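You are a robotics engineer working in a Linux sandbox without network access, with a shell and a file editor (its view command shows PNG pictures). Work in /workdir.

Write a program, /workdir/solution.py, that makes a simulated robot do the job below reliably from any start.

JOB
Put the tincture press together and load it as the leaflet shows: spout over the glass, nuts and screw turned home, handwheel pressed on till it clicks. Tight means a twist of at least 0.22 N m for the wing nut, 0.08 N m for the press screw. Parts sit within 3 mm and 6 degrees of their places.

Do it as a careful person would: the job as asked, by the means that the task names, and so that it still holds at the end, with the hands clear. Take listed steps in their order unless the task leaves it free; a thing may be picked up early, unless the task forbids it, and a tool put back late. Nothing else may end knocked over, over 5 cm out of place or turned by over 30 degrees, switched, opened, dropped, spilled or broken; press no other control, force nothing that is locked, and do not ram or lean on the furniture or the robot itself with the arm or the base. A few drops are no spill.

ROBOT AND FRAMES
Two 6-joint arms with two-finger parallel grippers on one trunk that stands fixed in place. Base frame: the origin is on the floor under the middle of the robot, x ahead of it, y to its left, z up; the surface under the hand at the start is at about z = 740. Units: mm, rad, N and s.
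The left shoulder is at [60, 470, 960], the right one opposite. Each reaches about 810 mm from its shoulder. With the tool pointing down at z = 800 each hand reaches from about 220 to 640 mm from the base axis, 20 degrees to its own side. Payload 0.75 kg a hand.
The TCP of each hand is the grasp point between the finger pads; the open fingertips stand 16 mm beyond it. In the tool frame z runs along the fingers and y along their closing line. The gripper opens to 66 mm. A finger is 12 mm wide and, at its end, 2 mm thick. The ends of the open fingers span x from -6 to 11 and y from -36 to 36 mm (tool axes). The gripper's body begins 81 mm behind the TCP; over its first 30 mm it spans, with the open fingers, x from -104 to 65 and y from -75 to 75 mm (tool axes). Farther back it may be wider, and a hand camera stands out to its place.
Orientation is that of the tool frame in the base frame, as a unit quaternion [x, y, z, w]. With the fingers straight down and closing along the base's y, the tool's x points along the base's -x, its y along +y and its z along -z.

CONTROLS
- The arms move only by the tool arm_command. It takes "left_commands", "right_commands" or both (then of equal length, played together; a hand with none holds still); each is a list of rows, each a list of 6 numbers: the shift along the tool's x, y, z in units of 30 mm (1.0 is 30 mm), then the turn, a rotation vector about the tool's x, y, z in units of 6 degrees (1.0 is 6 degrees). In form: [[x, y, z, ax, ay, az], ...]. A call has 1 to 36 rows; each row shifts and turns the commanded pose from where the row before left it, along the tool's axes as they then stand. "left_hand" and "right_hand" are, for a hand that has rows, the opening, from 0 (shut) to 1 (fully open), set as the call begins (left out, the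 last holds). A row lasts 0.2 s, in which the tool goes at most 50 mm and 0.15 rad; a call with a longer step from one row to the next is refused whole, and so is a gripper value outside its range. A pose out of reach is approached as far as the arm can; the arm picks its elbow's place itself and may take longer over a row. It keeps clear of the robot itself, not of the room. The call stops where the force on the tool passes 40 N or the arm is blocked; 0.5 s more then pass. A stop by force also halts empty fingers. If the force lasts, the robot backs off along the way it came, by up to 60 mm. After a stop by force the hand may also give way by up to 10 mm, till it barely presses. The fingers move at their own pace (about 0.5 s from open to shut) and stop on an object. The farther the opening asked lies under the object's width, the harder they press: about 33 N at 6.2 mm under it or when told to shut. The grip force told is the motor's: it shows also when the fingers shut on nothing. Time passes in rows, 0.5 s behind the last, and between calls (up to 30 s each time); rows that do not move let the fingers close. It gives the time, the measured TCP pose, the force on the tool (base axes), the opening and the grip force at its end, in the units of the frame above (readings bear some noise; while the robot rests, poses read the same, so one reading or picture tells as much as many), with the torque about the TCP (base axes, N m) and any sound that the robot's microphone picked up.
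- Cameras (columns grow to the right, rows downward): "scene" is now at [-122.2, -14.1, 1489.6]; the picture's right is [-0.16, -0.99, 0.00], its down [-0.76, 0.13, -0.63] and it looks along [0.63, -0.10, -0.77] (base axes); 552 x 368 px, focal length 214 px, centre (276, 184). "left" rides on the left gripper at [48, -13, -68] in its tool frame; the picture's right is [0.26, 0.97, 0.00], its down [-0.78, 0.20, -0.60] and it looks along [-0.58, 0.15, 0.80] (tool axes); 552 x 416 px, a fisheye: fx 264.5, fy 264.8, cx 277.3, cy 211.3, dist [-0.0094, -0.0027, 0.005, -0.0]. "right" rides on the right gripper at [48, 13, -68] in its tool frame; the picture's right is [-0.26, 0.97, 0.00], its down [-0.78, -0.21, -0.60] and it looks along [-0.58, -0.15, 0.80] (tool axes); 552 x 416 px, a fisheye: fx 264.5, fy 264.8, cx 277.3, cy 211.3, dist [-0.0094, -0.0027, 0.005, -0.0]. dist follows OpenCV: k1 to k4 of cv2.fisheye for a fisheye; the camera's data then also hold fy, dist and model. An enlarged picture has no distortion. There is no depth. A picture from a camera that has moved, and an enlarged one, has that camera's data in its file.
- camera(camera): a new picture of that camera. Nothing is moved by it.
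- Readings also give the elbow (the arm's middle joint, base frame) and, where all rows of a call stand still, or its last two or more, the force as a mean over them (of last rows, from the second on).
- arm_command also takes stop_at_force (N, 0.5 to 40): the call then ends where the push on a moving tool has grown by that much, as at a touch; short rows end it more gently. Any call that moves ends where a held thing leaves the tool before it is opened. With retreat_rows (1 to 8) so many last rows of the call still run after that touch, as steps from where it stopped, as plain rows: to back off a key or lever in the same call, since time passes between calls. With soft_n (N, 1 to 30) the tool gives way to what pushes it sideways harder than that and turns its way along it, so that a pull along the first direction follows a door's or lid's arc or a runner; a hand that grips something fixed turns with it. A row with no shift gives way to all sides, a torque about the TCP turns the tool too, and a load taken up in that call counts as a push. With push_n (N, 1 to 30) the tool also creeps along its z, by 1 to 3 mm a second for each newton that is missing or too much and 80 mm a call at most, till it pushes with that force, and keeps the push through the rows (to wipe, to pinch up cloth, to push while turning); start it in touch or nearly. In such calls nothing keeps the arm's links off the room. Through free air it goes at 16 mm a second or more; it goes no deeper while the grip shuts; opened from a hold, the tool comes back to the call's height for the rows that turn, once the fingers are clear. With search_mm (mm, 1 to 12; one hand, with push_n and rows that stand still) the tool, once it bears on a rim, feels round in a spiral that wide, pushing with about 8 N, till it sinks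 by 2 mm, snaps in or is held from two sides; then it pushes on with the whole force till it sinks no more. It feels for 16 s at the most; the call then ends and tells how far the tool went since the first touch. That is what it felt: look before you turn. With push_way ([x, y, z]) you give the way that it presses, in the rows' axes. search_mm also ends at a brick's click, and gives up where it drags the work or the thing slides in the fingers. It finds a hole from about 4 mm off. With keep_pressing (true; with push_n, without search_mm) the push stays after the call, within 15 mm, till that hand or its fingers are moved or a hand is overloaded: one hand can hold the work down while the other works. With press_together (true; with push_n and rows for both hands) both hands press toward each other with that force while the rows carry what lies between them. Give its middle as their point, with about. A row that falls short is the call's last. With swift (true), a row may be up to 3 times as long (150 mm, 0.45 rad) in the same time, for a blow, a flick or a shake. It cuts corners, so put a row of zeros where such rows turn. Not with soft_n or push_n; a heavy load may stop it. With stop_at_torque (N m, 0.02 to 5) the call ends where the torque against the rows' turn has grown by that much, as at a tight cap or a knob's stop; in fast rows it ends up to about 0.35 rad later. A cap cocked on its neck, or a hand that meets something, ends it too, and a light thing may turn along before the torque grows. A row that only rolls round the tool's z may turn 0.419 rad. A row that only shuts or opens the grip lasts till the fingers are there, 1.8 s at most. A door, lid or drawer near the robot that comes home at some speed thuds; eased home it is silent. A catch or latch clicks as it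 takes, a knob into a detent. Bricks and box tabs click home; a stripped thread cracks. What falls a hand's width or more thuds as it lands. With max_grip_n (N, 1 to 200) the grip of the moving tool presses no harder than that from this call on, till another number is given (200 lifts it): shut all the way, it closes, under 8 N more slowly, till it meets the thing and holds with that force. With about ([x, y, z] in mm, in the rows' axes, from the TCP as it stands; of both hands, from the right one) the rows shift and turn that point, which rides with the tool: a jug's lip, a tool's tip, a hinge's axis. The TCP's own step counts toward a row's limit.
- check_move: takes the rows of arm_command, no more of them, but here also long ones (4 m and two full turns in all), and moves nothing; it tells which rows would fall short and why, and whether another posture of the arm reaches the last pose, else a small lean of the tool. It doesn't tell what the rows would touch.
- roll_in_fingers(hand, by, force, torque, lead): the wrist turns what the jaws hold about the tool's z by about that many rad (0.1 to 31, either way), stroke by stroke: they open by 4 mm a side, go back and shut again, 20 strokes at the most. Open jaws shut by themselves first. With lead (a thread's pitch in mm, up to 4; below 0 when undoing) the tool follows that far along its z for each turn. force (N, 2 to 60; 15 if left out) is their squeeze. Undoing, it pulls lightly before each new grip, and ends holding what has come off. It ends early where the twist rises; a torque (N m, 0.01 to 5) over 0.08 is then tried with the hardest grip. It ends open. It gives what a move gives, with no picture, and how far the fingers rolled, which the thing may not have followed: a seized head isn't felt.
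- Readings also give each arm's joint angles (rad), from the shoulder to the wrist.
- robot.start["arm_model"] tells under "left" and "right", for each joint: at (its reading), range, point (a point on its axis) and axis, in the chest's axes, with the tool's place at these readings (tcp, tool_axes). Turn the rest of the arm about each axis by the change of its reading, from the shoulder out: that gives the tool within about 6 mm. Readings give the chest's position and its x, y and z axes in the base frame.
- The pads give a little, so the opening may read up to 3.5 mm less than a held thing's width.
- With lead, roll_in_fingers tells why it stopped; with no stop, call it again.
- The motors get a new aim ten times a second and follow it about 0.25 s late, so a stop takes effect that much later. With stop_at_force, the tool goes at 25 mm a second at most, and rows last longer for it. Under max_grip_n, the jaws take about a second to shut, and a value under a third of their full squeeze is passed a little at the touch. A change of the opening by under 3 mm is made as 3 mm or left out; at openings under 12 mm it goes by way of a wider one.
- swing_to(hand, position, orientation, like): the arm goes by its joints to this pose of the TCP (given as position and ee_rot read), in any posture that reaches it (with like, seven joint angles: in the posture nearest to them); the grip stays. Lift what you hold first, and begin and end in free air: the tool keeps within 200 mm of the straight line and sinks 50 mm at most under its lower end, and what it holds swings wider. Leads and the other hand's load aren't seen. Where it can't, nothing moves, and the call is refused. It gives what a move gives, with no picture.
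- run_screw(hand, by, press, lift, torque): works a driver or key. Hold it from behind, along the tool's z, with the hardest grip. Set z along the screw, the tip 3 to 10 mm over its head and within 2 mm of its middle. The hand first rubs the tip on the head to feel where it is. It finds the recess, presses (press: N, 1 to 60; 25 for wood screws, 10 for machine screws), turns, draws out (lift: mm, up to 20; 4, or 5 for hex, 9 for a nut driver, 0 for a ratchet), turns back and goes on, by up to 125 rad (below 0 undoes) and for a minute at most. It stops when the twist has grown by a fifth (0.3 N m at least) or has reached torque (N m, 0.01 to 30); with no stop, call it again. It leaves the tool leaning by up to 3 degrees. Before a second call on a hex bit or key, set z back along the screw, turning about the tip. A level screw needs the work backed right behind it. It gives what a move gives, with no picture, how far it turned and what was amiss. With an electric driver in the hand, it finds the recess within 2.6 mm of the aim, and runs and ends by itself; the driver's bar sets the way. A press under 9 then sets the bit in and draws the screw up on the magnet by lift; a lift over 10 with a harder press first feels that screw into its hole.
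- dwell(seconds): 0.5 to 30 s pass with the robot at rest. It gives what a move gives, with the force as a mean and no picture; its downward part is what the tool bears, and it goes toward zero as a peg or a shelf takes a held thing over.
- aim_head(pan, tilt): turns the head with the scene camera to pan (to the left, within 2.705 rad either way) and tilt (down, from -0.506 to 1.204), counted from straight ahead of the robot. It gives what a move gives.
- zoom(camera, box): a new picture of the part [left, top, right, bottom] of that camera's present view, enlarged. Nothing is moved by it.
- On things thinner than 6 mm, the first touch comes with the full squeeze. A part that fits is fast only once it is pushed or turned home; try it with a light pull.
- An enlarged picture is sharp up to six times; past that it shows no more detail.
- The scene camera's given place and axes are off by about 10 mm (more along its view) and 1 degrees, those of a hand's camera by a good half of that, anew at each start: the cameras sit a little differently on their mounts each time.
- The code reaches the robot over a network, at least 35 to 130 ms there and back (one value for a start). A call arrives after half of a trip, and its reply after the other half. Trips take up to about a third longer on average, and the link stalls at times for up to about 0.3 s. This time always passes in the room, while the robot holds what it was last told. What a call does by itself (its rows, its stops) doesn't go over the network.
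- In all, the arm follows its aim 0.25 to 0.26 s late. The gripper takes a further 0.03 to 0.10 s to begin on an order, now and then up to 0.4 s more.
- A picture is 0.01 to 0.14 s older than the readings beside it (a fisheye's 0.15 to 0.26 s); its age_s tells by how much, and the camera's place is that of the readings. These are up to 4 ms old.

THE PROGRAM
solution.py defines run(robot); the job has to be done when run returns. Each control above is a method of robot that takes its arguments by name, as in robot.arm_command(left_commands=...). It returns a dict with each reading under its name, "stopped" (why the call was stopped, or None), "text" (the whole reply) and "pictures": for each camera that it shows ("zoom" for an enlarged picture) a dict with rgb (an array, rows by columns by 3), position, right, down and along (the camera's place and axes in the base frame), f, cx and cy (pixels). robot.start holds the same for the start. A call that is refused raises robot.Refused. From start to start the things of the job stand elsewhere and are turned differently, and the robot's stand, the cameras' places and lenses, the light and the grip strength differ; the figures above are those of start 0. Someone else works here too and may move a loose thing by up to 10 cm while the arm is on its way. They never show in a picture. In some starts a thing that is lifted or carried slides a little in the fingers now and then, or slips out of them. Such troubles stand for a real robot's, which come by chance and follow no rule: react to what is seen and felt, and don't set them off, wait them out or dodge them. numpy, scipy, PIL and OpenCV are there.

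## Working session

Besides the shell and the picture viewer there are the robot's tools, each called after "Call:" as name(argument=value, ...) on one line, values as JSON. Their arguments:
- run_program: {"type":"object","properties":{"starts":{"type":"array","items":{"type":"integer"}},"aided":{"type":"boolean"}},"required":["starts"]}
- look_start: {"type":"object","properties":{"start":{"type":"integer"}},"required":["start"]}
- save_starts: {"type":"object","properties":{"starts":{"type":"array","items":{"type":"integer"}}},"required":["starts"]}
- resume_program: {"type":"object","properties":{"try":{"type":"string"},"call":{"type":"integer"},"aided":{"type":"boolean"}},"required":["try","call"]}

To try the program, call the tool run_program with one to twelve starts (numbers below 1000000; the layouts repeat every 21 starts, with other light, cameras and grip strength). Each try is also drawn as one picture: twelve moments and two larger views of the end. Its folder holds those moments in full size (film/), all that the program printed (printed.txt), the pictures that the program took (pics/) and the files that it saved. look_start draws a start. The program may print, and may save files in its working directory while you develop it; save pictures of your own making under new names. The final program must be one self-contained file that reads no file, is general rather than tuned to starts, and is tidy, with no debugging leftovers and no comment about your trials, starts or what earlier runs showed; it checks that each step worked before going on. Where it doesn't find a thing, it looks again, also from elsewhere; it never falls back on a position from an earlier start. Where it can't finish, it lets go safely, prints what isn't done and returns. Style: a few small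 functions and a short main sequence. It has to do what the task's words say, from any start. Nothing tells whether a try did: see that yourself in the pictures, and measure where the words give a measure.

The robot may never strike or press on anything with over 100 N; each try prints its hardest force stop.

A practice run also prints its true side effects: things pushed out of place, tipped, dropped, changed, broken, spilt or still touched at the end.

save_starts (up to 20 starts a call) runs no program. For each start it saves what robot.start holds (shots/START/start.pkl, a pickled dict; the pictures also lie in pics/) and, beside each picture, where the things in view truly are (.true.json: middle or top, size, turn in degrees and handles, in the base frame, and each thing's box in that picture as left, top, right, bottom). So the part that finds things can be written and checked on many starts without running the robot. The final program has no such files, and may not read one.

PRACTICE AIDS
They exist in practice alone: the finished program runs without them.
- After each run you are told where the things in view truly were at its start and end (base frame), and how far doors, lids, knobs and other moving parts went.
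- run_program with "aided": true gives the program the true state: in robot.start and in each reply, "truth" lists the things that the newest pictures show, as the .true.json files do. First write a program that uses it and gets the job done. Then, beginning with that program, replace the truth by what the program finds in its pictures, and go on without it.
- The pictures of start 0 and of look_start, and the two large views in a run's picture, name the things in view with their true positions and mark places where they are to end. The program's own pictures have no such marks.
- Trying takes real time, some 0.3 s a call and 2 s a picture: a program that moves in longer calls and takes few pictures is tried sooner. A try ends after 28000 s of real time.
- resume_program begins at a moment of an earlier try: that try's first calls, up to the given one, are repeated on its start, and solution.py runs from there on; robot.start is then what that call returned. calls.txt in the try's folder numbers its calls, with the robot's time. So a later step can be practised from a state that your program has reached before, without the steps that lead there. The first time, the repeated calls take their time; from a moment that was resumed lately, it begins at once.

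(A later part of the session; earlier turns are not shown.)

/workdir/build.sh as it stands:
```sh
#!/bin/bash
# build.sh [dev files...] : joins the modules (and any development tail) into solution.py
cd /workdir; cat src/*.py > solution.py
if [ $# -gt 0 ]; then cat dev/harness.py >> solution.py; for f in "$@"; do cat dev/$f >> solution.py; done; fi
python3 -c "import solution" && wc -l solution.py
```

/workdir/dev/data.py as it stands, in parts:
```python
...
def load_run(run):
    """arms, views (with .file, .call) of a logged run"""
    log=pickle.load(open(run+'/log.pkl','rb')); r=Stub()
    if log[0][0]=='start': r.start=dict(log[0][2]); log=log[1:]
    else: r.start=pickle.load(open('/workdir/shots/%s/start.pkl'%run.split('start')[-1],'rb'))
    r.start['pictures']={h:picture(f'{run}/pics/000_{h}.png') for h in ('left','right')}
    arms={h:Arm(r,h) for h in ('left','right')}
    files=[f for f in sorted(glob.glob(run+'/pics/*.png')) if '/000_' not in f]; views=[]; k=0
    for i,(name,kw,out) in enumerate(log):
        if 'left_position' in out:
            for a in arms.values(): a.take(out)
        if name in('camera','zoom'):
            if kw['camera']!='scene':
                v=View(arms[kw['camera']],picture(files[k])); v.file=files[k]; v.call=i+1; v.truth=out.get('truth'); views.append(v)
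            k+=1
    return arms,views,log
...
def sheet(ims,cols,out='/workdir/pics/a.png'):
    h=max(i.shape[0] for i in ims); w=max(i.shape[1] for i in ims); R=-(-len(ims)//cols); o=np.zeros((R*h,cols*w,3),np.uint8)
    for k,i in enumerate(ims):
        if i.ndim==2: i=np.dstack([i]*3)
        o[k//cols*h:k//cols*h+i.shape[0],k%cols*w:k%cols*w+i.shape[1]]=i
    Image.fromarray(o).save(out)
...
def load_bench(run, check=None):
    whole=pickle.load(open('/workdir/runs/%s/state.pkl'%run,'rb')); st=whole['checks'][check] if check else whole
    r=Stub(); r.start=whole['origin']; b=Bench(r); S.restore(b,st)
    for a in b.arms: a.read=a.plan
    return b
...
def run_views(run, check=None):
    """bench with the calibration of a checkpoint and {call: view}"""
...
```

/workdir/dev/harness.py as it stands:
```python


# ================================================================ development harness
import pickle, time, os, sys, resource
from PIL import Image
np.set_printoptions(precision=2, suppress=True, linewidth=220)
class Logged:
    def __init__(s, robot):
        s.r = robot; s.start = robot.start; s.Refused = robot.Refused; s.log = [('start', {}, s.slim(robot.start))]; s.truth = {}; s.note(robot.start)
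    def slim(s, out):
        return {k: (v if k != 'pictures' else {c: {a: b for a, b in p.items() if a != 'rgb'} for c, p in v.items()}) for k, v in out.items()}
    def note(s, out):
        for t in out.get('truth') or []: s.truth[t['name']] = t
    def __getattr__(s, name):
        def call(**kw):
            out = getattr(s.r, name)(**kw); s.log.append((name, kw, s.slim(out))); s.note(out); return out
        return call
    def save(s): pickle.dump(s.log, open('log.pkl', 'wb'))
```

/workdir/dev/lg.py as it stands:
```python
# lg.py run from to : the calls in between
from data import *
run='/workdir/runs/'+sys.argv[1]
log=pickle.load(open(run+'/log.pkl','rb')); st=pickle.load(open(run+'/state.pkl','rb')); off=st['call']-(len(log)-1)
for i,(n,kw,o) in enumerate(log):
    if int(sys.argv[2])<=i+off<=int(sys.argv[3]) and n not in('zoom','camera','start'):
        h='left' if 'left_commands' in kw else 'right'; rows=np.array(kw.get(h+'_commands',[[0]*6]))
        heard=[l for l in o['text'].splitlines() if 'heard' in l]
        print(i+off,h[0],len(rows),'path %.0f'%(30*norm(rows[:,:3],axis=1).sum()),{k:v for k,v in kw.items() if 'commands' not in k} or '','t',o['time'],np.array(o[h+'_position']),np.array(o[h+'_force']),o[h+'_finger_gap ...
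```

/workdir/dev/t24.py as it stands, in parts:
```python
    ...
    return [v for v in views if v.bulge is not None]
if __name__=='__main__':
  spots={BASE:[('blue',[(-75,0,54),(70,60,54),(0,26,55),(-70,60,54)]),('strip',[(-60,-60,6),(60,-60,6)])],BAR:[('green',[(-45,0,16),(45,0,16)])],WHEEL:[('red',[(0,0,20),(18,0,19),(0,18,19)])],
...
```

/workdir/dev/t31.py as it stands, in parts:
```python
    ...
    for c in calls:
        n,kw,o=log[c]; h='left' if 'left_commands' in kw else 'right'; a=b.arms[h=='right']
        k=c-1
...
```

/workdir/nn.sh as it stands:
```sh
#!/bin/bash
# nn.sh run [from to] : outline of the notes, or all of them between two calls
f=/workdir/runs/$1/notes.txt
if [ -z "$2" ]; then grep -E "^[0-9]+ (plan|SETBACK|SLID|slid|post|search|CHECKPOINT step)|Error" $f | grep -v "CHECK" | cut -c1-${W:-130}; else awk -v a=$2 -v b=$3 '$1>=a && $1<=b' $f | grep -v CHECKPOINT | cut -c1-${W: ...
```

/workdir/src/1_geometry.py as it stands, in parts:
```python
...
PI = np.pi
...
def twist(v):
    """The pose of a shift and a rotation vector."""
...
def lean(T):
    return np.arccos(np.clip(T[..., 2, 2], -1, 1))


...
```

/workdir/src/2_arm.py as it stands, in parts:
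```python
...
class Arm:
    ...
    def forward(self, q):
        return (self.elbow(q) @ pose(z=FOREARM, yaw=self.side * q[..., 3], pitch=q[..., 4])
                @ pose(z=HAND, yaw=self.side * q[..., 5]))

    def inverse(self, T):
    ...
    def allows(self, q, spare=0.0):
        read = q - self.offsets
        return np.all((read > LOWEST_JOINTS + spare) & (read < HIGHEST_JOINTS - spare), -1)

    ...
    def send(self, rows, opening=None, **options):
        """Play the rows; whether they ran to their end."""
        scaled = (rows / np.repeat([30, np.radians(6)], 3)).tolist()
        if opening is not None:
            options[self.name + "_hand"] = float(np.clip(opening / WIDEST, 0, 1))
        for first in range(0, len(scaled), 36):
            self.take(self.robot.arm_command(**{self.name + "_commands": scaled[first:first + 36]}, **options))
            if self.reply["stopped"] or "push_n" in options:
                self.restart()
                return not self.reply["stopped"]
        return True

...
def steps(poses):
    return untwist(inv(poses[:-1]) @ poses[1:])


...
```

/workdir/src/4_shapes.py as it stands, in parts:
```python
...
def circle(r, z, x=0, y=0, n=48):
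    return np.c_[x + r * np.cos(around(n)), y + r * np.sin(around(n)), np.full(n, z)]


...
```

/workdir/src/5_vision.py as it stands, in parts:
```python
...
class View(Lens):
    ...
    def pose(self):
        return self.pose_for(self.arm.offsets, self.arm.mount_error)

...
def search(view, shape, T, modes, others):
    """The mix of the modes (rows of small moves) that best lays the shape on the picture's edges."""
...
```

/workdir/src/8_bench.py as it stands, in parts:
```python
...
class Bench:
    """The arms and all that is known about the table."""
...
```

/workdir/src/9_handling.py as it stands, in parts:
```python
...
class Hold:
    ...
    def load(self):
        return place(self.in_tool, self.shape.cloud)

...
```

```bash
cd /workdir; for s in 2 4 5 8 13 20; do echo "== $s"; grep -E "SETBACK|SLID|slid " runs/033_start$s/notes.txt | cut -c1-140; done; grep -E "Mem" /tmp/mon.txt | awk '{print $3}' | sort -n | tail -1
```

```text
== 2
95 SETBACK the wing nut is not where it was [None, None]
163 slid 23.0 of 276.0 13.9 [-2.5 -1.5  1.4] [0. 0. 0.] stopped in row 6 (right hand): the arm was blocked; the commanded pose is now the me
169 SLID [164.3 -83.7   0.3   0.1   0.1  69.3] [166.7] margin 234.7876
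204 slid 24.0 of 243.0 13.9 [ 3.2 -3.4  1. ] [0. 0. 0.] stopped in row 9 (left hand): the arm was blocked; the commanded pose is now the mea
209 SLID [-156.   -64.3    0.     0.3    0.2  -57. ] [144.4] margin 206.0
243 slid 254.0 of 253.0 13.6 [16.9  8.4 -8.5] [ 36.5 -18.    1.9] None
248 SLID [ -3.2 -10.2  -0.4   0.2   0.2  -0.9] [34.] margin 18.0
288 SETBACK no hand can take the handwheel there [None, None]
396 slid 150.0 of 152.0 13.6 [-17.1   9.5   0.6] [-27.5  34.4   0.2] None
401 SLID [10.1 -4.5  0.   0.   0.3 -2.2] [-30.1] margin 14.0
935 SETBACK the wing nut is not where it was [None, None]
980 SETBACK the wing nut cannot be found [None, None]
1021 SETBACK the wing nut cannot be found [None, None]
1065 SETBACK the wing nut cannot be found [None, None]
1109 SETBACK the wing nut cannot be found [None, None]
1153 SETBACK the wing nut cannot be found [None, None]
== 4
125 SETBACK the fingers did not get round the wing nut [None, None]
138 SETBACK the fingers did not get round the wing nut [None, None]
178 slid 244.0 of 248.0 13.7 [15.2 -5.8 -6.4] [35.  21.5  0.4] None
183 SLID [-6.7 -5.5  0.7  0.1 -0.2  7.4] [-17.5] margin 34.0
231 SETBACK the pan is not in the hand as it should be [None, None]
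266 SETBACK the pan is not in the hand as it should be [None, None]
308 SETBACK the pan is not where it was [None, None]
430 SETBACK the crossbar is not where it was [None, None]
500 SETBACK the crossbar is not where it was [None, None]
536 SETBACK the crossbar cannot be found [None, None]
581 SETBACK the crossbar cannot be found [None, None]
625 SETBACK the crossbar cannot be found [None, None]
674 SETBACK the crossbar cannot be found [None, None]
== 5
144 slid 249.0 of 247.0 13.6 [15.3  9.1 -7.9] [ 29.5 -10.1   0.8] None
149 SLID [ 5.7  3.8 -0.4 -0.  -0.3 -1.7] [-9.4] margin 26.0
== 8
116 SETBACK the wing nut is not where it was [None, None]
177 slid 300.0 of 299.0 13.7 [16.3 11.2 -2.1] [3.9 6.8 1.7] None
182 SLID [ 4.6 -5.2  0.9  0.1  0.1  0.2] [-25.] margin 34.0
341 SETBACK the fingers did not get round the sleeve [None, None]
352 SETBACK the sleeve is not where it was [None, None]
364 SETBACK the sleeve is not where it was [None, None]
381 SETBACK the sleeve has slid in the hand [None, None]
400 SETBACK the sleeve is not where it was [None, None]
495 slid 35.0 of 36.0 20.8 [10.   3.2 -1.6] [ 3.5 -4.6 -0.9] None
525 SETBACK the fingers did not get round the crossbar [None, None]
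561 SETBACK the wing nut is not where it was [None, None]
577 SETBACK the wing nut is not where it was [None, None]
589 SETBACK the wing nut is not where it was [None, None]
601 SETBACK the wing nut is not where it was [None, None]
== 13
122 slid 34.0 of 36.0 20.8 [ 8.7  8.1 -1.4] [-1.   2.5 -1. ] None
188 slid 143.0 of 139.0 13.8 [15.5 11.7 -5.8] [ 37.2 -17.3   2.4] None
194 SLID [-1.5  3.1  0.2 -0.   0.2 -3.9] [10.8] margin 22.0
356 slid 304.0 of 304.0 13.5 [ 0.4 18.6 -6.4] [-15.9  27.5   0.2] None
361 SLID [  1.1 -10.4   0.6  -0.5   0.1   2.6] [-52.2] margin 32.0
500 SETBACK the fingers did not get round the disc [None, None]
537 SETBACK the disc did not go into its place [None, None]
542 SETBACK no hand can take the disc there [None, None]
547 SETBACK no hand can take the disc there [None, None]
552 SETBACK no hand can take the disc there [None, None]
554 SETBACK no hand can take the disc there [None, None]
== 20
142 SETBACK the right arm was stopped: stopped in row 1 (right hand): the held thing left the tool; the commanded pose is now the measured o
220 slid 261.0 of 263.0 13.7 [14.8  8.3 -7.5] [ 33.6 -14.2  -0.5] None
225 SLID [ 7.3  4.4 -0.4  0.   0.3 -1. ] [-22.2] margin 28.0
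316 SETBACK the pan has slid in the hand [None, None]
665 SETBACK the right arm was stopped: stopped in row 19 (right hand): the held thing left the tool; the commanded pose is now the measured 
688 SETBACK the wing nut is not in the hand as it should be [None, None]
2103
```

```bash
cd /workdir; ./nn.sh 033_start6 140 166; cd dev; Q=1 python3 lg.py 033_start6 150 152; cd ..; ./nn.sh 033_start1 298 306; cd dev;  Q=1 python3 lg.py 033_start1 303 306; cd ..; ./nn.sh 033_start0 738 746;./nn.sh 033_start0 800 828; cd dev;  Q=1 python3 lg.py 033_start0 744 746; python3 - <<'EOF'
from data import *
ims=[]
for run,cs in (('033_start6',(151,)),('033_start1',(305,)),('033_start0',(745,828))):
    b,get=run_views(run)
    for c in cs:
        v=get(max(k for k in get.calls if k<=c)); ims.append(cv2.resize((255*v.rgb**.8).astype(np.uint8),(330,330)))
sheet(ims,4)
EOF
```

```text
141 depth -2.5 [-0.1 -0.9 -0.3] [-0.8  0.5  4.8]
145 measure pan left 0.67 [-0.7 -4.2  0.8 -0.1 -0.3 -1. ] 
145 plan wing nut left [231.2 215.4]  [315.4 153.  748.5] cost 5+0+44 tilt 0.00
148 measure wing nut left 0.88 [-1.1 -1.7  1.6  0.3  0.2 -0.3] 
151 measure wing nut left 0.89 [-0.6  0.1  0.4  0.1 -0.1 -0.1] 
152 at [-1.2 -0.2 -8.5  0.2  0.2 -0. ]
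152 SETBACK the fingers did not get round the wing nut [None, None]
157 slide 90+17 left [-322.2  115.2] [297.3  99.3] turn -93 short [-30.6] holder [ 57.2  58.5  83.5 129.9 108.8]
157 plan wing nut left [228.7 214.6]  [265.4  16.  748.5] cost 5+0+44 tilt 0.00
160 measure wing nut left 0.86 [ 0.3  0.2 -0.5  0.3  0.1 -0.3] 
165 measure wing nut left 0.89 [-0.1 -0.4  0.5  0.1 -0.2 -0.3] 
166 at [ 0.6 -0.7 -9.   0.  -0.   0.2]
166 SETBACK the fingers did not get round the wing nut [None, None]
150 l 10 path 43  t 421.4 [228.1 208.  778.1] [-0.9 -0.4  1.7] 35.5 [ 1.01  0.31  2.25 -0.03  0.59  0.47] 
152 l 5 path 21  t 423.2 [228.1 207.1 766. ] [ 0.4 -0.9  3.3] 35.5 [ 1.01  0.34  2.25 -0.03  0.55  0.47] 
300 measure bundle left 0.88 [-0.1  0.7 -3.2  0.2 -0.3 -0. ] 
305 measure bundle left 0.88 [ 0.3 -0.4  0.4  0.3 -0.4 -0. ] 
306 at [ -1.1   0.4 -25.8  -0.4   0.1   0.3]
306 SETBACK the fingers did not get round the bundle [None, None]
303 l 10 path 41  t 744.0 [237.3 161.1 803.4] [ 2.3 -2.   2. ] 65.9 [ 1.06  0.33  2.08 -0.02  0.73  2.4 ] 
304 l 10 path 41  t 746.5 [236.  160.8 804.9] [0.9 0.6 1.5] 65.9 [ 1.06  0.33  2.07 -0.02  0.74  2.41] 
306 l 5 path 22  t 747.6 [235.9 160.9 804.8] [0.8 0.5 2.9] 65.9 [ 1.06  0.33  2.07 -0.02  0.74  2.41] 
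740 measure handwheel right 0.82 [-1.6 -1.3 -1.   0.1  0.3  0.1] 
745 measure handwheel right 0.83 [-0.1  0.7  0.2 -0.   0.1 -0. ] 
746 at [  5.4  -0.9 -28.2  -0.2  -0.3   0.6]
746 SETBACK the fingers did not get round the handwheel [None, None]
800 measure handwheel right 0.83 [-0.9  0.4 -3.9  0.1  0.   0.1] 
805 measure handwheel right 0.78 [ 1.1 -0.7  3.2  0.  -0.1 -0. ] 
810 measure handwheel right 0.87 [ 0.1  0.3  0.2  0.1 -0.1  0. ] 
811 at [ 17.    2.4 -44.   -0.2   1.6   0.7]
811 SETBACK the fingers did not get round the handwheel [None, None]
818 measure press screw right 0.90 [  -0.7    1.6   -0.9   -0.1    0.2 -180. ] [87.7 78.1 77.1 73.6 73.6]
818 measure press screw right 0.89 [ 0.  -0.2  0.  -0.1 -0.   0. ] 
818 SITS handwheel [279.9 241.    0.7  21.5] -241.0
818 plan handwheel right [ 236.6 -338.5] goal [348.8 -83.3 983.5] cost 5+3+0 tilt 0.20
820 measure handwheel right 0.87 [-0.2  0.3  0.3  0.  -0.1 -0.1] 
825 measure handwheel right 0.94 [-0.1 -0.5  0.5 -0.2 -0.   0.1] 
826 at [ 21.5 -28.5  -7.6   3.4   0.5  -3.9]
828 SETBACK the handwheel is not in the hand as it should be [None, None]
744 r 10 path 35  t 1826.4 [ 233.1 -335.   793.5] [ 1.4 -0.2  2.6] 65.8 [ 0.69  0.15  2.46 -0.04  0.72 -0.4 ] 
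746 r 5 path 19  t 1827.7 [ 233.1 -334.7  791.6] [ 0.9 -0.5  2.5] 65.8 [ 0.69  0.16  2.46 -0.04  0.72 -0.4 ] 
```

View /workdir/pics/a.png

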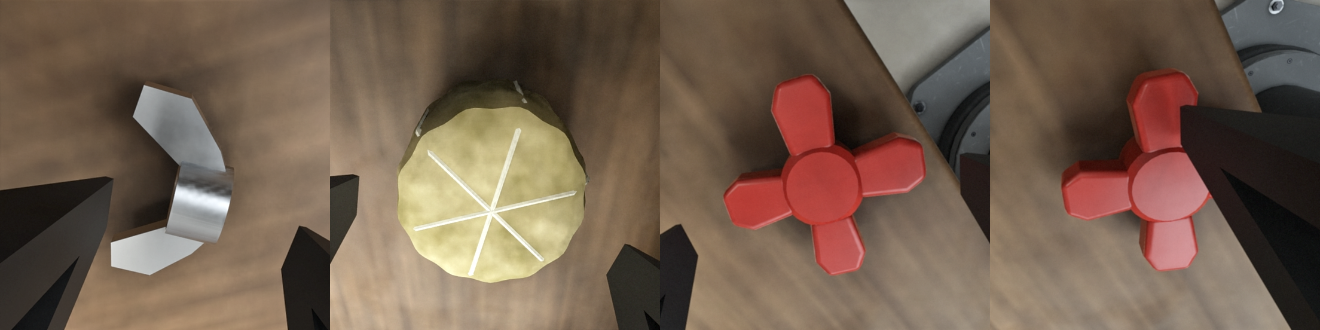

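```bash
cd /workdir/dev; python3 - <<'EOF'
from data import *
import re,collections
log=pickle.load(open('/workdir/runs/033_start1/log.pkl','rb')); print(log[306][2]['text'][:200],'...',log[306][2]['text'][-500:]); print(log[306][2].keys())
cnt=collections.Counter()
for run in sorted(glob.glob('/workdir/runs/033*')):
    log=pickle.load(open(run+'/log.pkl','rb'))
    for i,(n,kw,o) in enumerate(log):
        for l in o['text'].splitlines():
            if n=='arm_command' and not re.match(r'(time|left_|right_|chest|head pan)',l): cnt[re.sub(r'-?[0-9.]+','#',l)[:230]]+=1
for l,c in cnt.most_common(30): print(c,l)
EOF
```

```text
time: 747.6
left_position: [235.9, 160.9, 804.8]
left_ee_rot: [-0.617, 0.787, -0.003, 0.008]
left_force: [0.8, 0.5, 2.9]
left_torque: [0.07, 0.07, -0.04]
left_finger_gap: 65.9
left_grasp_force: 0.1
le ... ght_position: [281.5, -464.5, 1083.1]
right_ee_rot: [0.008, 1.0, 0.019, -0.002]
right_force: [0.4, 0.7, 0.5]
right_torque: [0.0, 0.02, 0.03]
right_finger_gap: 60.5
right_grasp_force: 0.1
right_joint angles: [-0.01, -0.449, 0.0, 1.93, 0.04, 1.663, 0.009]
right_elbow: [-17.0, -469.0, 1256.1]
left joints allow a turn about the tool's z of: [2.443, -0.349]
chest position: [0.0, 0.1, 960.0]
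chest axes: [[1.0, 0.0, 0.0], [0.0, 1.0, 0.0], [0.0, 0.0, 1.0]]
head pan, tilt: [-0.108, 0.855]
stops so far: 1
dict_keys(['stopped', 'text', 'time', 'left_position', 'left_ee_rot', 'left_force', 'left_torque', 'left_finger_gap', 'left_grasp_force', 'left_joint angles', 'left_elbow', 'left hand out of reach, approached as far as the arm can', 'right_position', 'right_ee_rot', 'right_force', 'right_torque', 'right_finger_gap', 'right_grasp_force', 'right_joint angles', 'right_elbow', "left joints allow a turn about the tool's z of", 'chest position', 'chest axes', 'head pan, tilt', 'stops so far', 'pictures'])
3174 right joints allow a turn about the tool's z of: [#, #]
1908 left joints allow a turn about the tool's z of: [#, #]
871 stops so far: #
20 left hand out of reach, approached as far as the arm can: row # (row #: the arm would meet the robot's body; short by # mm and # rad)
19 right hand out of reach, approached as far as the arm can: row # (row #: the arm would meet the robot's body; short by # mm and # rad)
17 stopped in row # (right hand): the torque grew by the amount asked; the commanded pose is now the measured one
11 the right tool went since the first touch: [#, #, #]
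8 stops so far: #, the hardest at # N
7 the left tool went since the first touch: [#, #, #]
5 stopped in row # (right hand): it sank and bears again, or is held from two sides; the commanded pose is now the measured one
4 stopped in row # (right hand): the held thing left the tool; the commanded pose is now the measured one
3 stopped in row # (left hand): it sank and bears again, or is held from two sides; the commanded pose is now the measured one
3 heard: snap
2 stopped in row # (right hand): the arm was blocked; the commanded pose is now the measured one
1 right hand out of reach, approached as far as the arm can: row # (row #: the arm is stretched; short by # mm and # rad)
1 stopped in row # (right hand): the force on the tool passed its limit at # N (the readings are from after the stop); the commanded pose is now the measured one
1 stopped in row # (left hand): the arm was blocked; the commanded pose is now the measured one
1 the left upper arm leant on something, up to # N
```

```bash
cd /workdir/dev; python3 - <<'EOF'
from data import *
import re
for run in sorted(glob.glob('/workdir/runs/03[013]*')):
    if not os.path.exists(run+'/log.pkl'): continue
    log=pickle.load(open(run+'/log.pkl','rb')); last=None
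    for i,(n,kw,o) in enumerate(log):
        for l in o['text'].splitlines():
            if 'out of reach' in l or 'leant' in l or 'passed its limit' in l:
                h='left' if 'left' in l else 'right'; q=np.array(o[h+'_joint angles'])[[0,1,3,4,5,6]]
                if last is None or abs(q-last).max()>.08: print(run[-11:],i,h[0],np.array(o[h+'_position']).round(),q,np.array(o[h+'_elbow']).round(),re.sub('.*as the arm can: ','',l)[:100].replace("the arm would meet the robot's ",''))
                last=q
EOF
```

```text
/030_start5 50 l [180. 256. 849.] [ 1.46 -0.15  2.68 -0.97  0.62 -0.93] [  62.  456. 1266.] the left upper arm leant on something, up to 19 N
/030_start5 231 l [406.  96. 840.] [ 0.84  0.57  1.49 -0.05  0.91  2.49] [ 202.  312. 1180.] stopped in row 11 (left hand): the force on the tool passed its limit at 50 N (the readings are from
/033_start0 741 r [ 235. -332.  786.] [ 0.7   0.18  2.45 -0.05  0.69 -0.39] [ 147. -398. 1244.] row 7 (row 7: body; short by 4.0 mm and 0.0 rad)
/033_start0 754 r [ 225. -337.  813.] [ 0.7   0.07  2.46 -0.03  0.81 -0.4 ] [ 122. -418. 1255.] row 31 (row 31: body; short by 7.0 mm and 0.0 rad)
/033_start0 769 r [ 226. -337.  812.] [ 0.7   0.07  2.47 -0.03  0.79 -0.41] [ 121. -419. 1255.] row 29 (row 29: body; short by 6.0 mm and 0.0 rad)
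/033_start0 784 r [ 225. -337.  811.] [ 0.7   0.08  2.46 -0.04  0.81 -0.41] [ 124. -416. 1254.] row 26 (row 26: body; short by 5.0 mm and 0.0 rad)
/033_start0 799 r [ 222. -337.  822.] [ 0.7   0.05  2.45 -0.02  0.87 -0.43] [ 117. -422. 1257.] row 34 (row 34: body; short by 5.0 mm and 0.0 rad)
/033_start0 817 r [ 444.  -76. 1093.] [0.61 0.83 0.25 0.58 1.91 1.25] [ 274. -320. 1120.] row 24 (row 24: the arm is stretched; short by 13.0 mm and 0.087 rad)
/033_start0 826 r [ 251. -365.  774.] [ 0.59  0.21  2.49 -0.18  0.61 -0.45] [ 159. -403. 1241.] stopped in row 5 (right hand): the force on the tool passed its limit at 54 N (the readings are from
/033_start1 107 r [234. -46. 781.] [ 1.17  0.63  1.62  0.04  0.9  -0.12] [ 148. -263. 1168.] row 3 (row 3: body; short by 4.0 mm and 0.0 rad)
/033_start1 306 l [236. 161. 805.] [ 1.06  0.33  2.07 -0.02  0.74  2.41] [ 134.  337. 1225.] row 1 (row 1: body; short by 5.0 mm and 0.0 rad)
033_start13 159 r [298. -40. 777.] [ 1.39  0.9   1.41 -0.97  1.27  2.32] [ 109. -202. 1099.] row 3 (row 3: body; short by 4.0 mm and 0.0 rad)
/033_start4 120 l [222.   8. 792.] [ 1.36  0.64  1.59 -0.41  0.85 -1.62] [ 108.  248. 1165.] row 7 (row 7: body; short by 5.0 mm and 0.017 rad)
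/033_start4 138 r [224.  18. 774.] [ 1.36  0.78  1.38 -0.36  0.96 -1.56] [ 113. -223. 1132.] row 4 (row 4: body; short by 4.0 mm and 0.0 rad)
/033_start5 50 l [181. 256. 848.] [ 1.46 -0.14  2.68 -0.97  0.62 -0.93] [  62.  455. 1265.] the left upper arm leant on something, up to 13 N
/033_start6 152 l [228. 207. 766.] [ 1.01  0.34  2.25 -0.03  0.55  0.47] [ 143.  337. 1222.] row 3 (row 3: body; short by 6.0 mm and 0.0 rad)
/033_start6 187 l [224. 210. 784.] [ 1.02  0.28  2.27 -0.04  0.59 -2.67] [ 133.  351. 1232.] row 8 (row 8: body; short by 3.0 mm and 0.0 rad)
/033_start6 204 l [226. 210. 765.] [ 1.01  0.34  2.26 -0.04  0.55  0.48] [ 143.  336. 1222.] row 3 (row 3: body; short by 6.0 mm and 0.0 rad)
```

```bash
cd /workdir/dev; cat > x9.py <<'EOF'
def run(robot):
    b=Bench(robot); out=[]; rng=np.random.default_rng(1); t0=time.time()
    while len(out)<1300 and time.time()-t0<700:
        arm=b.arms[len(out)%2]
        x,y=rng.uniform(150,310),-arm.side*rng.uniform(-60,640)
        T=pose(x,y,980,rng.uniform(-PI,PI),PI+rng.choice([0,0,1])*rng.uniform(-.8,.8))
        E=pose(z=-240)@T
        q=arm.inverse(np.array([T,E]))
        if not arm.allows(q,.02).all() or abs(q[0]-q[1]).max()>1: continue
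        mid=arm.forward((arm.read+q[0])/2)
        rows=steps(np.array([arm.forward(arm.read),mid,T,E]))/np.repeat([30,np.radians(6)],3)
        try: r=robot.check_move(**{arm.name+'_commands':rows.tolist()})
        except robot.Refused as e: out.append((arm.name,T,'refused '+str(e))); continue
        out.append((arm.name,T,r['text']))
    pickle.dump(out,open('probe.pkl','wb')); print(len(out),time.time()-t0)
EOF
cd ..; ./build.sh note.py x9.py; cd dev; python3 - <<'EOF'
from data import *
log=pickle.load(open('/workdir/runs/033_start5/log.pkl','rb')); b=load_bench('033_start5'); a=b.arms[0]
k=max(i for i in range(50) if 'left_position' in log[i][2]); q0=np.array(log[k][2]['left_joint angles'])[[0,1,3,4,5,6]]; T=a.forward(q0)
for r in (np.array(log[50][1]['left_commands'])*np.repeat([30,np.radians(6)],3)):
    T=T@twist(r); print(T[:3,3].round(),a.inverse(T),T[:3,0],T[:3,2])
EOF
```

```text
1736 solution.py
[ 309.  348. 1084.] [ 0.69 -0.09  1.67 -0.34  1.88 -0.89] [-0.04  0.89  0.44] [-0.04  0.44 -0.9 ]
[ 302.  339. 1085.] [ 0.74 -0.13  1.7  -0.36  1.85 -0.95] [0.07 0.9  0.43] [ 0.02  0.43 -0.9 ]
[ 294.  331. 1085.] [ 0.8  -0.16  1.73 -0.37  1.81 -1.01] [0.17 0.89 0.43] [ 0.08  0.42 -0.91]
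[ 287.  323. 1086.] [ 0.85 -0.19  1.76 -0.38  1.78 -1.07] [0.27 0.87 0.42] [ 0.14  0.4  -0.91]
[ 279.  315. 1086.] [ 0.9  -0.23  1.79 -0.4   1.74 -1.12] [0.36 0.83 0.42] [ 0.2   0.37 -0.91]
[ 272.  308. 1087.] [ 0.96 -0.26  1.82 -0.41  1.71 -1.18] [0.46 0.79 0.42] [ 0.25  0.33 -0.91]
[ 264.  301. 1087.] [ 1.01 -0.29  1.85 -0.43  1.67 -1.24] [0.54 0.73 0.42] [ 0.3   0.3  -0.91]
[ 256.  294. 1088.] [ 1.06 -0.33  1.88 -0.44  1.64 -1.29] [0.62 0.66 0.43] [ 0.35  0.25 -0.9 ]
[ 247.  287. 1088.] [ 1.12 -0.36  1.91 -0.46  1.6  -1.35] [0.69 0.58 0.43] [ 0.39  0.21 -0.9 ]
[ 239.  281. 1089.] [ 1.17 -0.4   1.95 -0.47  1.57 -1.41] [0.74 0.5  0.45] [ 0.43  0.16 -0.89]
[ 230.  275. 1089.] [ 1.22 -0.43  1.98 -0.49  1.53 -1.47] [0.79 0.41 0.46] [ 0.46  0.1  -0.88]
[ 221.  270. 1089.] [ 1.28 -0.46  2.01 -0.5   1.5  -1.52] [0.82 0.31 0.48] [ 0.49  0.05 -0.87]
[ 212.  264. 1089.] [ 1.33 -0.5   2.04 -0.52  1.46 -1.58] [0.84 0.22 0.5 ] [ 0.51 -0.01 -0.86]
[ 202.  260. 1090.] [ 1.38 -0.53  2.07 -0.53  1.43 -1.63] [0.85 0.12 0.52] [ 0.53 -0.07 -0.85]
[ 193.  255. 1090.] [ 1.44 -0.56  2.1  -0.55  1.39 -1.69] [0.84 0.02 0.54] [ 0.54 -0.13 -0.83]
[ 189.  253. 1065.] [ 1.45 -0.56  2.18 -0.56  1.32 -1.66] [ 0.84 -0.01  0.54] [ 0.53 -0.14 -0.83]
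[ 188.  253. 1028.] [ 1.45 -0.55  2.29 -0.57  1.22 -1.58] [ 0.84 -0.01  0.54] [ 0.53 -0.15 -0.84]
[187. 253. 991.] [ 1.45 -0.52  2.4  -0.6   1.1  -1.5 ] [ 0.85 -0.01  0.53] [ 0.52 -0.15 -0.84]
[185. 254. 954.] [ 1.46 -0.47  2.49 -0.64  0.98 -1.41] [ 0.85 -0.01  0.52] [ 0.52 -0.15 -0.84]
[183. 255. 917.] [ 1.46 -0.38  2.57 -0.71  0.86 -1.28] [ 0.86 -0.01  0.52] [ 0.51 -0.14 -0.85]
[181. 256. 880.] [ 1.46 -0.27  2.64 -0.81  0.73 -1.12] [ 0.86 -0.01  0.51] [ 0.5  -0.14 -0.85]
[178. 257. 853.] [ 1.46 -0.17  2.67 -0.92  0.64 -0.97] [ 0.87 -0.01  0.5 ] [ 0.49 -0.14 -0.86]
[177. 258. 844.] [ 1.46 -0.13  2.68 -0.96  0.61 -0.91] [ 0.87 -0.01  0.49] [ 0.49 -0.13 -0.86]
[177. 258. 844.] [ 1.46 -0.13  2.68 -0.96  0.61 -0.91] [ 0.87 -0.01  0.49] [ 0.49 -0.13 -0.86]
```

Call:
run_program(starts=[0])

```text
start 0: the program ran to its end; ended at 62 s after 1300 calls; force stops 0; side effects: none; picture: runs/034_start0/film.png
truly, at the start (base frame, mm): tincture press base middle [608.0, -79.0, 844.0], turned 93.0 degrees; dram glass middle [322.0, 360.0, 762.0], turned 3.0 degrees; spouted drip pan middle [405.0, 95.0, 749.0], turned 114.0 degrees; grooved drain disc middle [266.0, 125.0, 745.0], turned -76.0 degrees; perforated sleeve middle [325.0, 261.0, 772.0], turned -2.0 degrees; muslin herb bundle middle [412.0, 358.0, 760.0], turned -26.0 degrees; black press plate middle [373.0, -337.0, 757.0], turned -75.0 degrees; green crossbar middle [332.0, -155.0, 751.0], turned 94.0 degrees; wing nut middle [377.0, -9.0, 748.0], turned -178.0 degrees; wing nut middle [438.0, -98.0, 748.0], turned -107.0 degrees; press screw middle [468.0, -268.0, 803.0], turned -73.0 degrees; red handwheel middle [234.0, -338.0, 750.0], turned -23.0 degrees; press screw holder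 middle [468.0, -268.0, 760.0], turned -73.0 degrees
truly, at the end (base frame, mm): tincture press base middle [608.0, -79.0, 844.0], turned 93.0 degrees; dram glass middle [322.0, 360.0, 762.0], turned 3.0 degrees; spouted drip pan middle [405.0, 95.0, 749.0], turned 114.0 degrees; grooved drain disc middle [266.0, 125.0, 745.0], turned -76.0 degrees; perforated sleeve middle [325.0, 261.0, 772.0], turned -2.0 degrees; muslin herb bundle middle [412.0, 358.0, 760.0], turned -26.0 degrees; black press plate middle [373.0, -337.0, 757.0], turned -75.0 degrees; green crossbar middle [332.0, -155.0, 751.0], turned 94.0 degrees; wing nut middle [377.0, -9.0, 748.0], turned -178.0 degrees; wing nut middle [438.0, -98.0, 748.0], turned -107.0 degrees; press screw middle [468.0, -268.0, 803.0], turned -73.0 degrees; red handwheel middle [234.0, -338.0, 750.0], turned -23.0 degrees; press screw holder middle [468.0, -268.0, 760.0], turned -73.0 degrees
1300 133.0470061302185
```

```bash
cd /workdir/dev; python3 - <<'EOF'
from data import *
import re,collections
P=pickle.load(open('/workdir/runs/034_start0/probe.pkl','rb'))
c=collections.Counter(re.sub(r'-?[0-9.]+','#',t)[:260] for _,_,t in P)
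for l,n in c.most_common(6): print(n,repr(l))
k=0
for a,T,t in P:
    if 'body' in t and k<4: print(a,T[:3,3],repr(t[:300])); k+=1
EOF
```

```text
566 'every row is in reach'
183 "left hand would fall short: row # (row #: the arm would meet the robot's body; short by # mm and # rad; no clear posture reaches the last pose from here)"
150 "right hand would fall short: row # (row #: the arm would meet the robot's body; short by # mm and # rad; no clear posture reaches the last pose from here)"
128 "left hand would fall short: row # (row #: the arm would meet the robot's body; short by # mm and # rad; no clear posture reaches the last pose from here; it does with the tool turned by [#, #, #] rad about the base axes)"
102 'right hand would fall short: row #, # (row #: the arm would meet the other arm; short by # mm and # rad; another posture of the arm reaches the last pose)'
99 "right hand would fall short: row # (row #: the arm would meet the robot's body; short by # mm and # rad; no clear posture reaches the last pose from here; it does with the tool turned by [#, #, #] rad about the base axes)"
left [182.55 123.62 980.  ] "left hand would fall short: row 3 (row 3: the arm would meet the robot's body; short by 105.0 mm and 0.0 rad; no clear posture reaches the last pose from here)"
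right [194.3  -52.46 980.  ] "right hand would fall short: row 3 (row 3: the arm would meet the robot's body; short by 72.0 mm and 0.0 rad; no clear posture reaches the last pose from here; it does with the tool turned by [-0.297, 0.436, 0.0] rad about the base axes)"
left [225.51 131.83 980.  ] "left hand would fall short: row 3 (row 3: the arm would meet the robot's body; short by 21.0 mm and 0.0 rad; no clear posture reaches the last pose from here; it does with the tool turned by [-0.017, 0.262, 0.0] rad about the base axes)"
right [167.56 -82.27 980.  ] "right hand would fall short: row 3 (row 3: the arm would meet the robot's body; short by 108.0 mm and 0.0 rad; no clear posture reaches the last pose from here)"
```

```bash
cd /workdir/dev; cat > t40.py <<'EOF'
from data import *
import re
P=pickle.load(open('/workdir/runs/034_start0/probe.pkl','rb'))
D=[]
for a,T,t in P:
    m=re.search(r"short: row 3 \(row 3: the arm would meet the robot's body; short by ([0-9.]+)",t)
    if m: D.append((a,T,740+float(m[1])))
    elif 'every row' in t: D.append((a,T,740))
if __name__=='__main__':
  im=np.full((760,1300,3),255,np.uint8)
  for a,T,z in D:
    E=T.copy(); E[2,3]=z; tilt=PI-lean(T)
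    if tilt>.01: continue
    # direction of tool x in the room against x of the tool
    ang=np.degrees(np.arctan2(T[1,0],T[0,0])); col=(200,200,200) if z==740 else tuple(int(c) for c in cv2.applyColorMap(np.uint8([[np.clip((z-740)*255/160,0,255)]]),cv2.COLORMAP_JET)[0,0][::-1])
    if abs(T[1,3])<330: cv2.circle(im,(int(20+(ang+180)*1.7),int(740-(T[0,3]-140)*4)),5,col,-1); 
    if z>740 and abs(T[1,3])<330: cv2.putText(im,'%d'%(z-740),(int(26+(ang+180)*1.7),int(744-(T[0,3]-140)*4)),0,.3,(0,0,0),1)
    cv2.circle(im,(int(720+abs(T[1,3])*.85),int(740-(T[0,3]-140)*4)),4,col,-1)
  for x in range(160,320,20): cv2.putText(im,str(x),(650,740-(x-140)*4),0,.4,(0,0,0),1)
  for y in range(0,700,100): cv2.putText(im,str(y),(int(720+y*.85),755),0,.4,(0,0,0),1)
  for g in range(-180,181,90): cv2.putText(im,str(g),(int(10+(g+180)*1.7),755),0,.4,(0,0,0),1)
  sheet([im],1); print(len(D))
EOF
python3 t40.py
```

```text
1137
```

View /workdir/pics/a.png

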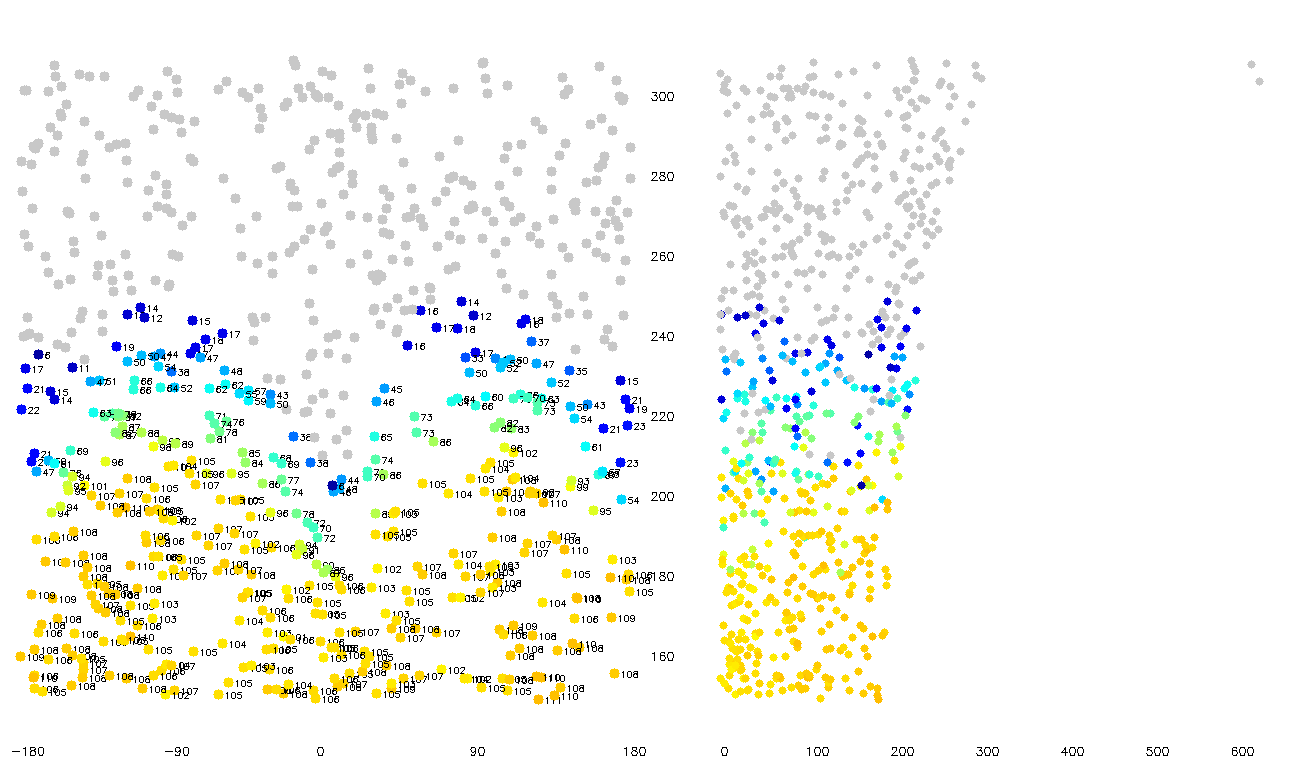

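```bash
cd /workdir; grep -n -E "bundle|sleeve" runs/033_start5/notes.txt | tail -19 | cut -d: -f2- | cut -c1-120; ./nn.sh 033_start2 928 945; ./nn.sh 033_start4 420 440;  ./nn.sh 033_start3 538 546
```

```text
273 CHECKPOINT sleeve held
275 hand sleeve 0.94 0.94 gap 2.8 [-1.4 -0.2 -0.4  0.7  0.  -0.3]
281 hand sleeve 0.93 0.93 gap 2.8 [-1.5 -0.1 -0.4  0.9 -0.  -0.3]
284 hand sleeve 0.94 0.94 gap 2.8 [-1.5 -0.2 -0.3  0.9 -0.1 -0.3]
292 measure sleeve left 0.78 [-0.   1.4  0.3 -0.  -0.  -0. ] 
292 SITS sleeve [2.9 0.  0.5 0. ] -0.0
292 CHECKPOINT sleeve on
292 SITS bundle [313.   68.8   0.3   0. ] -68.8
292 plan bundle left [358.5 247.9] goal [341.  -65.5 851.2] cost 5+9+0 tilt 0.39
295 measure bundle left 0.93 [ 0.3 -2.7 -0.9 -0.  -0.   0. ] 
298 measure bundle left 0.90 [-0.7 -0.3 -1.1  0.  -0.   0. ] 
302 hand bundle 0.46 0.46 gap 53.5 [-2.3 -0.9 -0.3  0.1 -0.4  0. ]
302 CHECKPOINT bundle held
304 hand bundle 0.51 0.51 gap 53.5 [-2.6 -0.9 -0.2 -0.  -0.3  0.3]
308 hand bundle 0.57 0.76 gap 53.5 [-3.2 -1.1 -1.1  0.2  7.  -0.2]
311 hand bundle 0.56 0.56 gap 53.5 [-3.3 -1.1 -1.2 -0.3  8.6 -0.5]
320 measure bundle left 0.98 [ 1.5  2.3  5.4  0.1 -0.5  0. ] 
320 SITS bundle [2.7 5.4 0.5 0. ] 5.4
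320 CHECKPOINT bundle on
928 more [335.8 -66.6 953.8] roll -2.222 aim -2.203 [ 7.4  6.2 -1. ] tq 0.37 gap 10.5 t 2143.3 
929 more [335.8 -66.6 953.8] roll -2.190 aim -2.168 [6.2 4.4 0.4] tq 0.39 gap 10.5 t 2144.7 
930 more [335.5 -67.  953.2] roll -2.154 aim -2.133 [ 5.9  5.4 -0.2] tq 0.41 gap 10.5 t 2146.1 
934 measure base right 0.81 [ 0.6 -0.4  0.3  0.  -0.  -0.1] 
935 measure wing nut right 0.31 [11.3 -3.5 -5.6  0.1  0.3 -6.7] 
935 SETBACK the wing nut is not where it was [None, None]
942 measure wing nut right 0.36 [-13.2   1.6   0.2  -0.    0.   16.1] 
420 depth 8 [-0.9 -1.2  5.8] [-3.  -5.1  0.3]
421 depth -2.5 [ 0.5  0.6 -1.4] [ 0.8 -0.8  3.9]
425 measure base right 0.82 [-0.1 -0.2  0.5  0.   0.  -0.1] 
426 measure plate right 0.92 [ 0.4 -1.   0.5 -0.2  0.   0. ] 
426 SITS plate [1.5 0.8 0.2 0. ] -0.8
426 SITS crossbar [344.4 176.    0.4  13.1] -176.0
426 plan crossbar left [429.9 418.5] goal [376.1  77.9 916.2] cost 0+0+0 tilt 0.00
430 measure crossbar left 0.16 [-10.9  -7.4  -2.5  -0.1  -0.   -0.4] 
430 SETBACK the crossbar is not where it was [None, None]
437 measure crossbar left 0.26 [-8.8 22.5  0.7 -0.   0.  -0.5] 
538 more [273.    2.9 955.1] roll -0.312 aim -0.309 [2.7 5.7 2.6] tq 0.40 gap 14.8 t 1287.9 
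539 more [273.4   2.7 955.1] roll -0.272 aim -0.274 [ 0.6 -0.5  0.1] tq 0.45 gap 14.8 t 1289.2 
543 measure base right 0.85 [ 0.4  0.2 -0.6 -0.4 -0.1  0.1] 
544 measure wing nut right 0.43 [15.3 -3.   4.2  0.1  0.1 -2.2] 
544 SETBACK the wing nut is not where it was [None, None]
```

```bash
cd /workdir; ./nn.sh 033_start5 311 320 | cut -c1-100; ./nn.sh 033_start2 905 927 | cut -c1-130| tail -9;  ./nn.sh 033_start4 437 520 | cut -c1-110;  ./nn.sh 033_start3 555 600 | cut -c1-110; cd dev; python3 lg.py 033_start5 314 319; cat > mv.py <<'EOF'
# mv.py run:call,call run:call ... : pictures of several runs
from data import *
ims=[]; H=int(os.environ.get('H',300))
for arg in sys.argv[1:]:
    run,cs=arg.split(':'); b,get=run_views(run)
    for c in map(int,cs.split(',')):
        k=max(k for k in get.calls if k<=c); im=(255*get(k).rgb**float(os.environ.get('G',.8))).astype(np.uint8)
        im=im[:,(im.shape[1]-im.shape[0])//2:][:,:im.shape[0]] if os.environ.get('SQ','1')=='1' else im
        im=cv2.resize(im,None,fx=H/im.shape[0],fy=H/im.shape[0],interpolation=cv2.INTER_AREA); cv2.putText(im,'%s %d'%(run.split('start')[1],k),(4,16),0,.55,(255,255,0),1); ims.append(im)
sheet(ims,int(os.environ.get('C',5)))
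EOF
rm -f ../pics/a.png; python3 mv.py 033_start5:311,319,320 033_start2:934,935,942 033_start3:544,583,599,609
```

```text
311 hand bundle 0.56 0.56 gap 53.5 [-3.3 -1.1 -1.2 -0.3  8.6 -0.5]
312 measure base left 0.84 [ 0.  -0.   0.   0.  -0.1  0. ] 
312 off [-0.7 -0.8  1.3 -1.1  1.1  0.4]
313 depth 48 [ 2.9 -1.7 54.1] [0.9 0.1 0.9]
314 search [ 3.2 -4.9 27.7] [ 3.1 -6.2  8.5] , tilt: [-0.052, 0.756]
315 depth 39.5 [-1.8  3.2 28.8] [-6.   9.8 -0.4]
319 measure base left 0.80 [ 0.1  0.  -0.1  0.  -0.1 -0.1] 
320 measure bundle left 0.98 [ 1.5  2.3  5.4  0.1 -0.5  0. ] 
320 SITS bundle [2.7 5.4 0.5 0. ] 5.4
320 SITS plate [226.  108.4   0.2   0. ] -108.4
320 plan plate right [ 423.3 -274.8] goal [340.7 -64.8 849.2] cost 0+0+0 tilt 0.00
919 more [330.8 -66.1 953.1] roll -2.525 aim -2.518 [3.6 4.9 0. ] tq 0.06 gap 15.3 t 2130.8 
920 more [331.9 -65.4 953.1] roll -2.491 aim -2.483 [ 4.1  2.  -0.3] tq 0.01 gap 14.3 t 2132.1 
921 more [332.4 -65.7 953.1] roll -2.457 aim -2.448 [ 2.4  0.8 -0.5] tq 0.09 gap 13.9 t 2133.5 
922 more [332.4 -65.7 953.1] roll -2.421 aim -2.413 [2.3 2.8 0.1] tq 0.10 gap 13.6 t 2134.9 
923 more [332.4 -65.6 953.2] roll -2.391 aim -2.378 [ 0.2 -2.3  0.1] tq 0.09 gap 13.3 t 2136.3 
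924 more [333.8 -66.1 953.2] roll -2.358 aim -2.343 [4.8 5.5 0.1] tq 0.14 gap 12.9 t 2137.7 
925 more [334.1 -65.7 953.8] roll -2.318 aim -2.308 [3.5 1.3 0.6] tq 0.10 gap 12.9 t 2139.1 
926 more [334.1 -65.7 953.8] roll -2.281 aim -2.273 [6.1 7.5 0.6] tq 0.17 gap 12.9 t 2140.5 
927 more [335.4 -66.5 953.8] roll -2.250 aim -2.238 [3.1 1.6 0.1] tq 0.22 gap 10.9 t 2141.9 
437 measure crossbar left 0.26 [-8.8 22.5  0.7 -0.   0.  -0.5] 
443 measure crossbar left 0.25 [21.7 -2.2  0.3 -0.  -0.  -2.5] 
445 measure crossbar left 0.25 [-20.5   2.9   0.7   0.1  -0.1  -2.7] 
466 measure crossbar left 0.56 [-1.1 -1.8  0.7  0.   0.2 -2.5] 
466 measure crossbar left 0.59 [-0.  -0.   0.5 -0.   0.3  0. ] 
466 SITS crossbar [347.6 176.    0.6  13.5] -176.0
466 plan crossbar left [377.6 425.9] goal [376.1  77.9 916.2] cost 2+0+0 tilt 0.01
469 measure crossbar left 0.69 [-0.2  0.8  0.5 -0.   0.2 -0. ] 
473 measure crossbar left 0.74 [ 0.5 -0.4 -1.2 -0.1 -0.2 -0.1] 
474 at [-0.5 -1.   0.5  0.1 -0.1  0. ]
477 hand crossbar 0.72 0.72 gap 29.6 [ 0.8 -0.2  0.1 -0.1 -0.1 -0.1]
479 hand crossbar 0.74 0.74 gap 29.6 [ 0.9 -0.3 -0.3  0.5 -0.3 -0.1]
480 measure base left 0.82 [ 0.7  2.   0.4 -0.1  0.2 -0.4] 
480 off [-5.4  3.   4.9 -1.7  0.8  0.7]
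485 hand crossbar 0.74 0.74 gap 29.4 [ 1.2 -0.2 -0.5  1.  -1.2  0. ]
486 measure base left 0.86 [ 0.2 -0.2 -0.2 -0.1  0.2 -0.3] 
486 off [-1.1  1.1 -1.  -0.6 -1.1  0.2]
490 hand crossbar 0.73 0.73 gap 29.4 [ 1.2 -0.1 -0.5  1.4 -1.3  0.1]
491 measure base left 0.88 [ 0.1 -0.  -0.1 -0.1  0.2 -0.1] 
491 off [-0.8 -0.5 -0.  -0.2 -0.3  0.3]
492 depth 27 [ 0.7  0.4 33.2] [ 5.3 -6.9  4.2]
493 search [ 1.9  6.9 25.3] [ 0.7 -2.1  3.4] , tilt: [0.3, 0.791]
494 depth -2.5 [ 1.1 -0.  24.7] [-3.7  3.8 30.6]
495 search [ 0.2 -2.  -0.8] [ 0.5 -0.1  1.8] , tilt: [0.3, 0.791]
499 measure base left 0.72 [-1.  -0.8 -1.2  0.3 -0.7  0.9] 
500 measure crossbar left 0.44 [ 3.7  2.9  2.6 -0.2 -0.4 -1.2] 
500 SETBACK the crossbar is not where it was [None, None]
507 measure crossbar left 0.45 [ 4.1  3.3  0.   0.  -0.2 -1. ] 
514 measure crossbar right 0.50 [ 0.6 24.3  0.9 -0.   0.  -1.4] 
517 measure crossbar left 0.07 [  2.2  15.8   0.5   0.    0.  -13.2] 
559 measure wing nut left 0.05 [ 19.5  41.1   1.8  -0.    0.  -27. ] [0.8 0.  0.  0.  0. ]
579 measure wing nut left 0.47 [ -11.4   -4.4   20.7   -0.8 -157.2  -87.1] [45.5 45.  44.9 43.4 42.2]
579 measure wing nut left 0.71 [-0.1  0.4 -0.2  1.3 -0.   0. ] 
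579 SITS wing nut [361.6 194.2   1.9   0. ] -194.2
579 plan wing nut left [543.6 235.3] goal [271.6  -4.  938.5] cost 3+3+0 tilt 0.17
583 measure wing nut left 0.22 [ 8.2 -0.3 -2.8  0.3 -0.1 -5.9] 
583 SETBACK the wing nut is not where it was [None, None]
590 measure wing nut left 0.36 [-26.6 -20.7   3.8  -1.4  -1.4 -94.2] [32.6 31.4 31.4 31.2 31.2]
596 measure wing nut left 0.72 [  -8.5   -0.3   20.1   -0.7 -157.   -87.6] [72.1 70.6 70.2 44.4 44.4]
596 measure wing nut left 0.72 [ 0.1  0.   0.9  0.1  0.  -0. ] 
596 SITS wing nut [360.2 189.2   0.5   0. ] -189.2
596 plan wing nut left [544.4 232.6] goal [271.6  -4.  938.5] cost 0+5+0 tilt 0.00
599 measure wing nut left 0.19 [14.7 -4.  -2.7  0.2  0.  -7.7] 
599 SETBACK the wing nut is not where it was [None, None]
314 l 5 path 0 {'push_n': 6, 'push_way': [-0.2544518708036883, 0.02062197422475274, 0.9668655437151419], 'search_mm': 5} t 757.3 [341.4 -78.3 879.9] [ 3.1 -6.2  8.5] 52.8  
315 l 7 path 17  t 759.3 [339.4 -75.6 880.3] [-6.   9.8 -0.4] 53.2  
316 l 5 path 20  t 760.9 [339.4 -76.  879.8] [-1.4  2.4 10.3] 53.2  
317 l 3 path 0 {'max_grip_n': 200, 'left_hand': 1.0} t 766.9 [339.6 -76.  880.2] [-1.2  5.4  9.2] 55.3  
318 l 9 path 77  t 769.3 [336.4 -73.1 910.3] [-6.8 13.1 -2.3] 55.3  
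```

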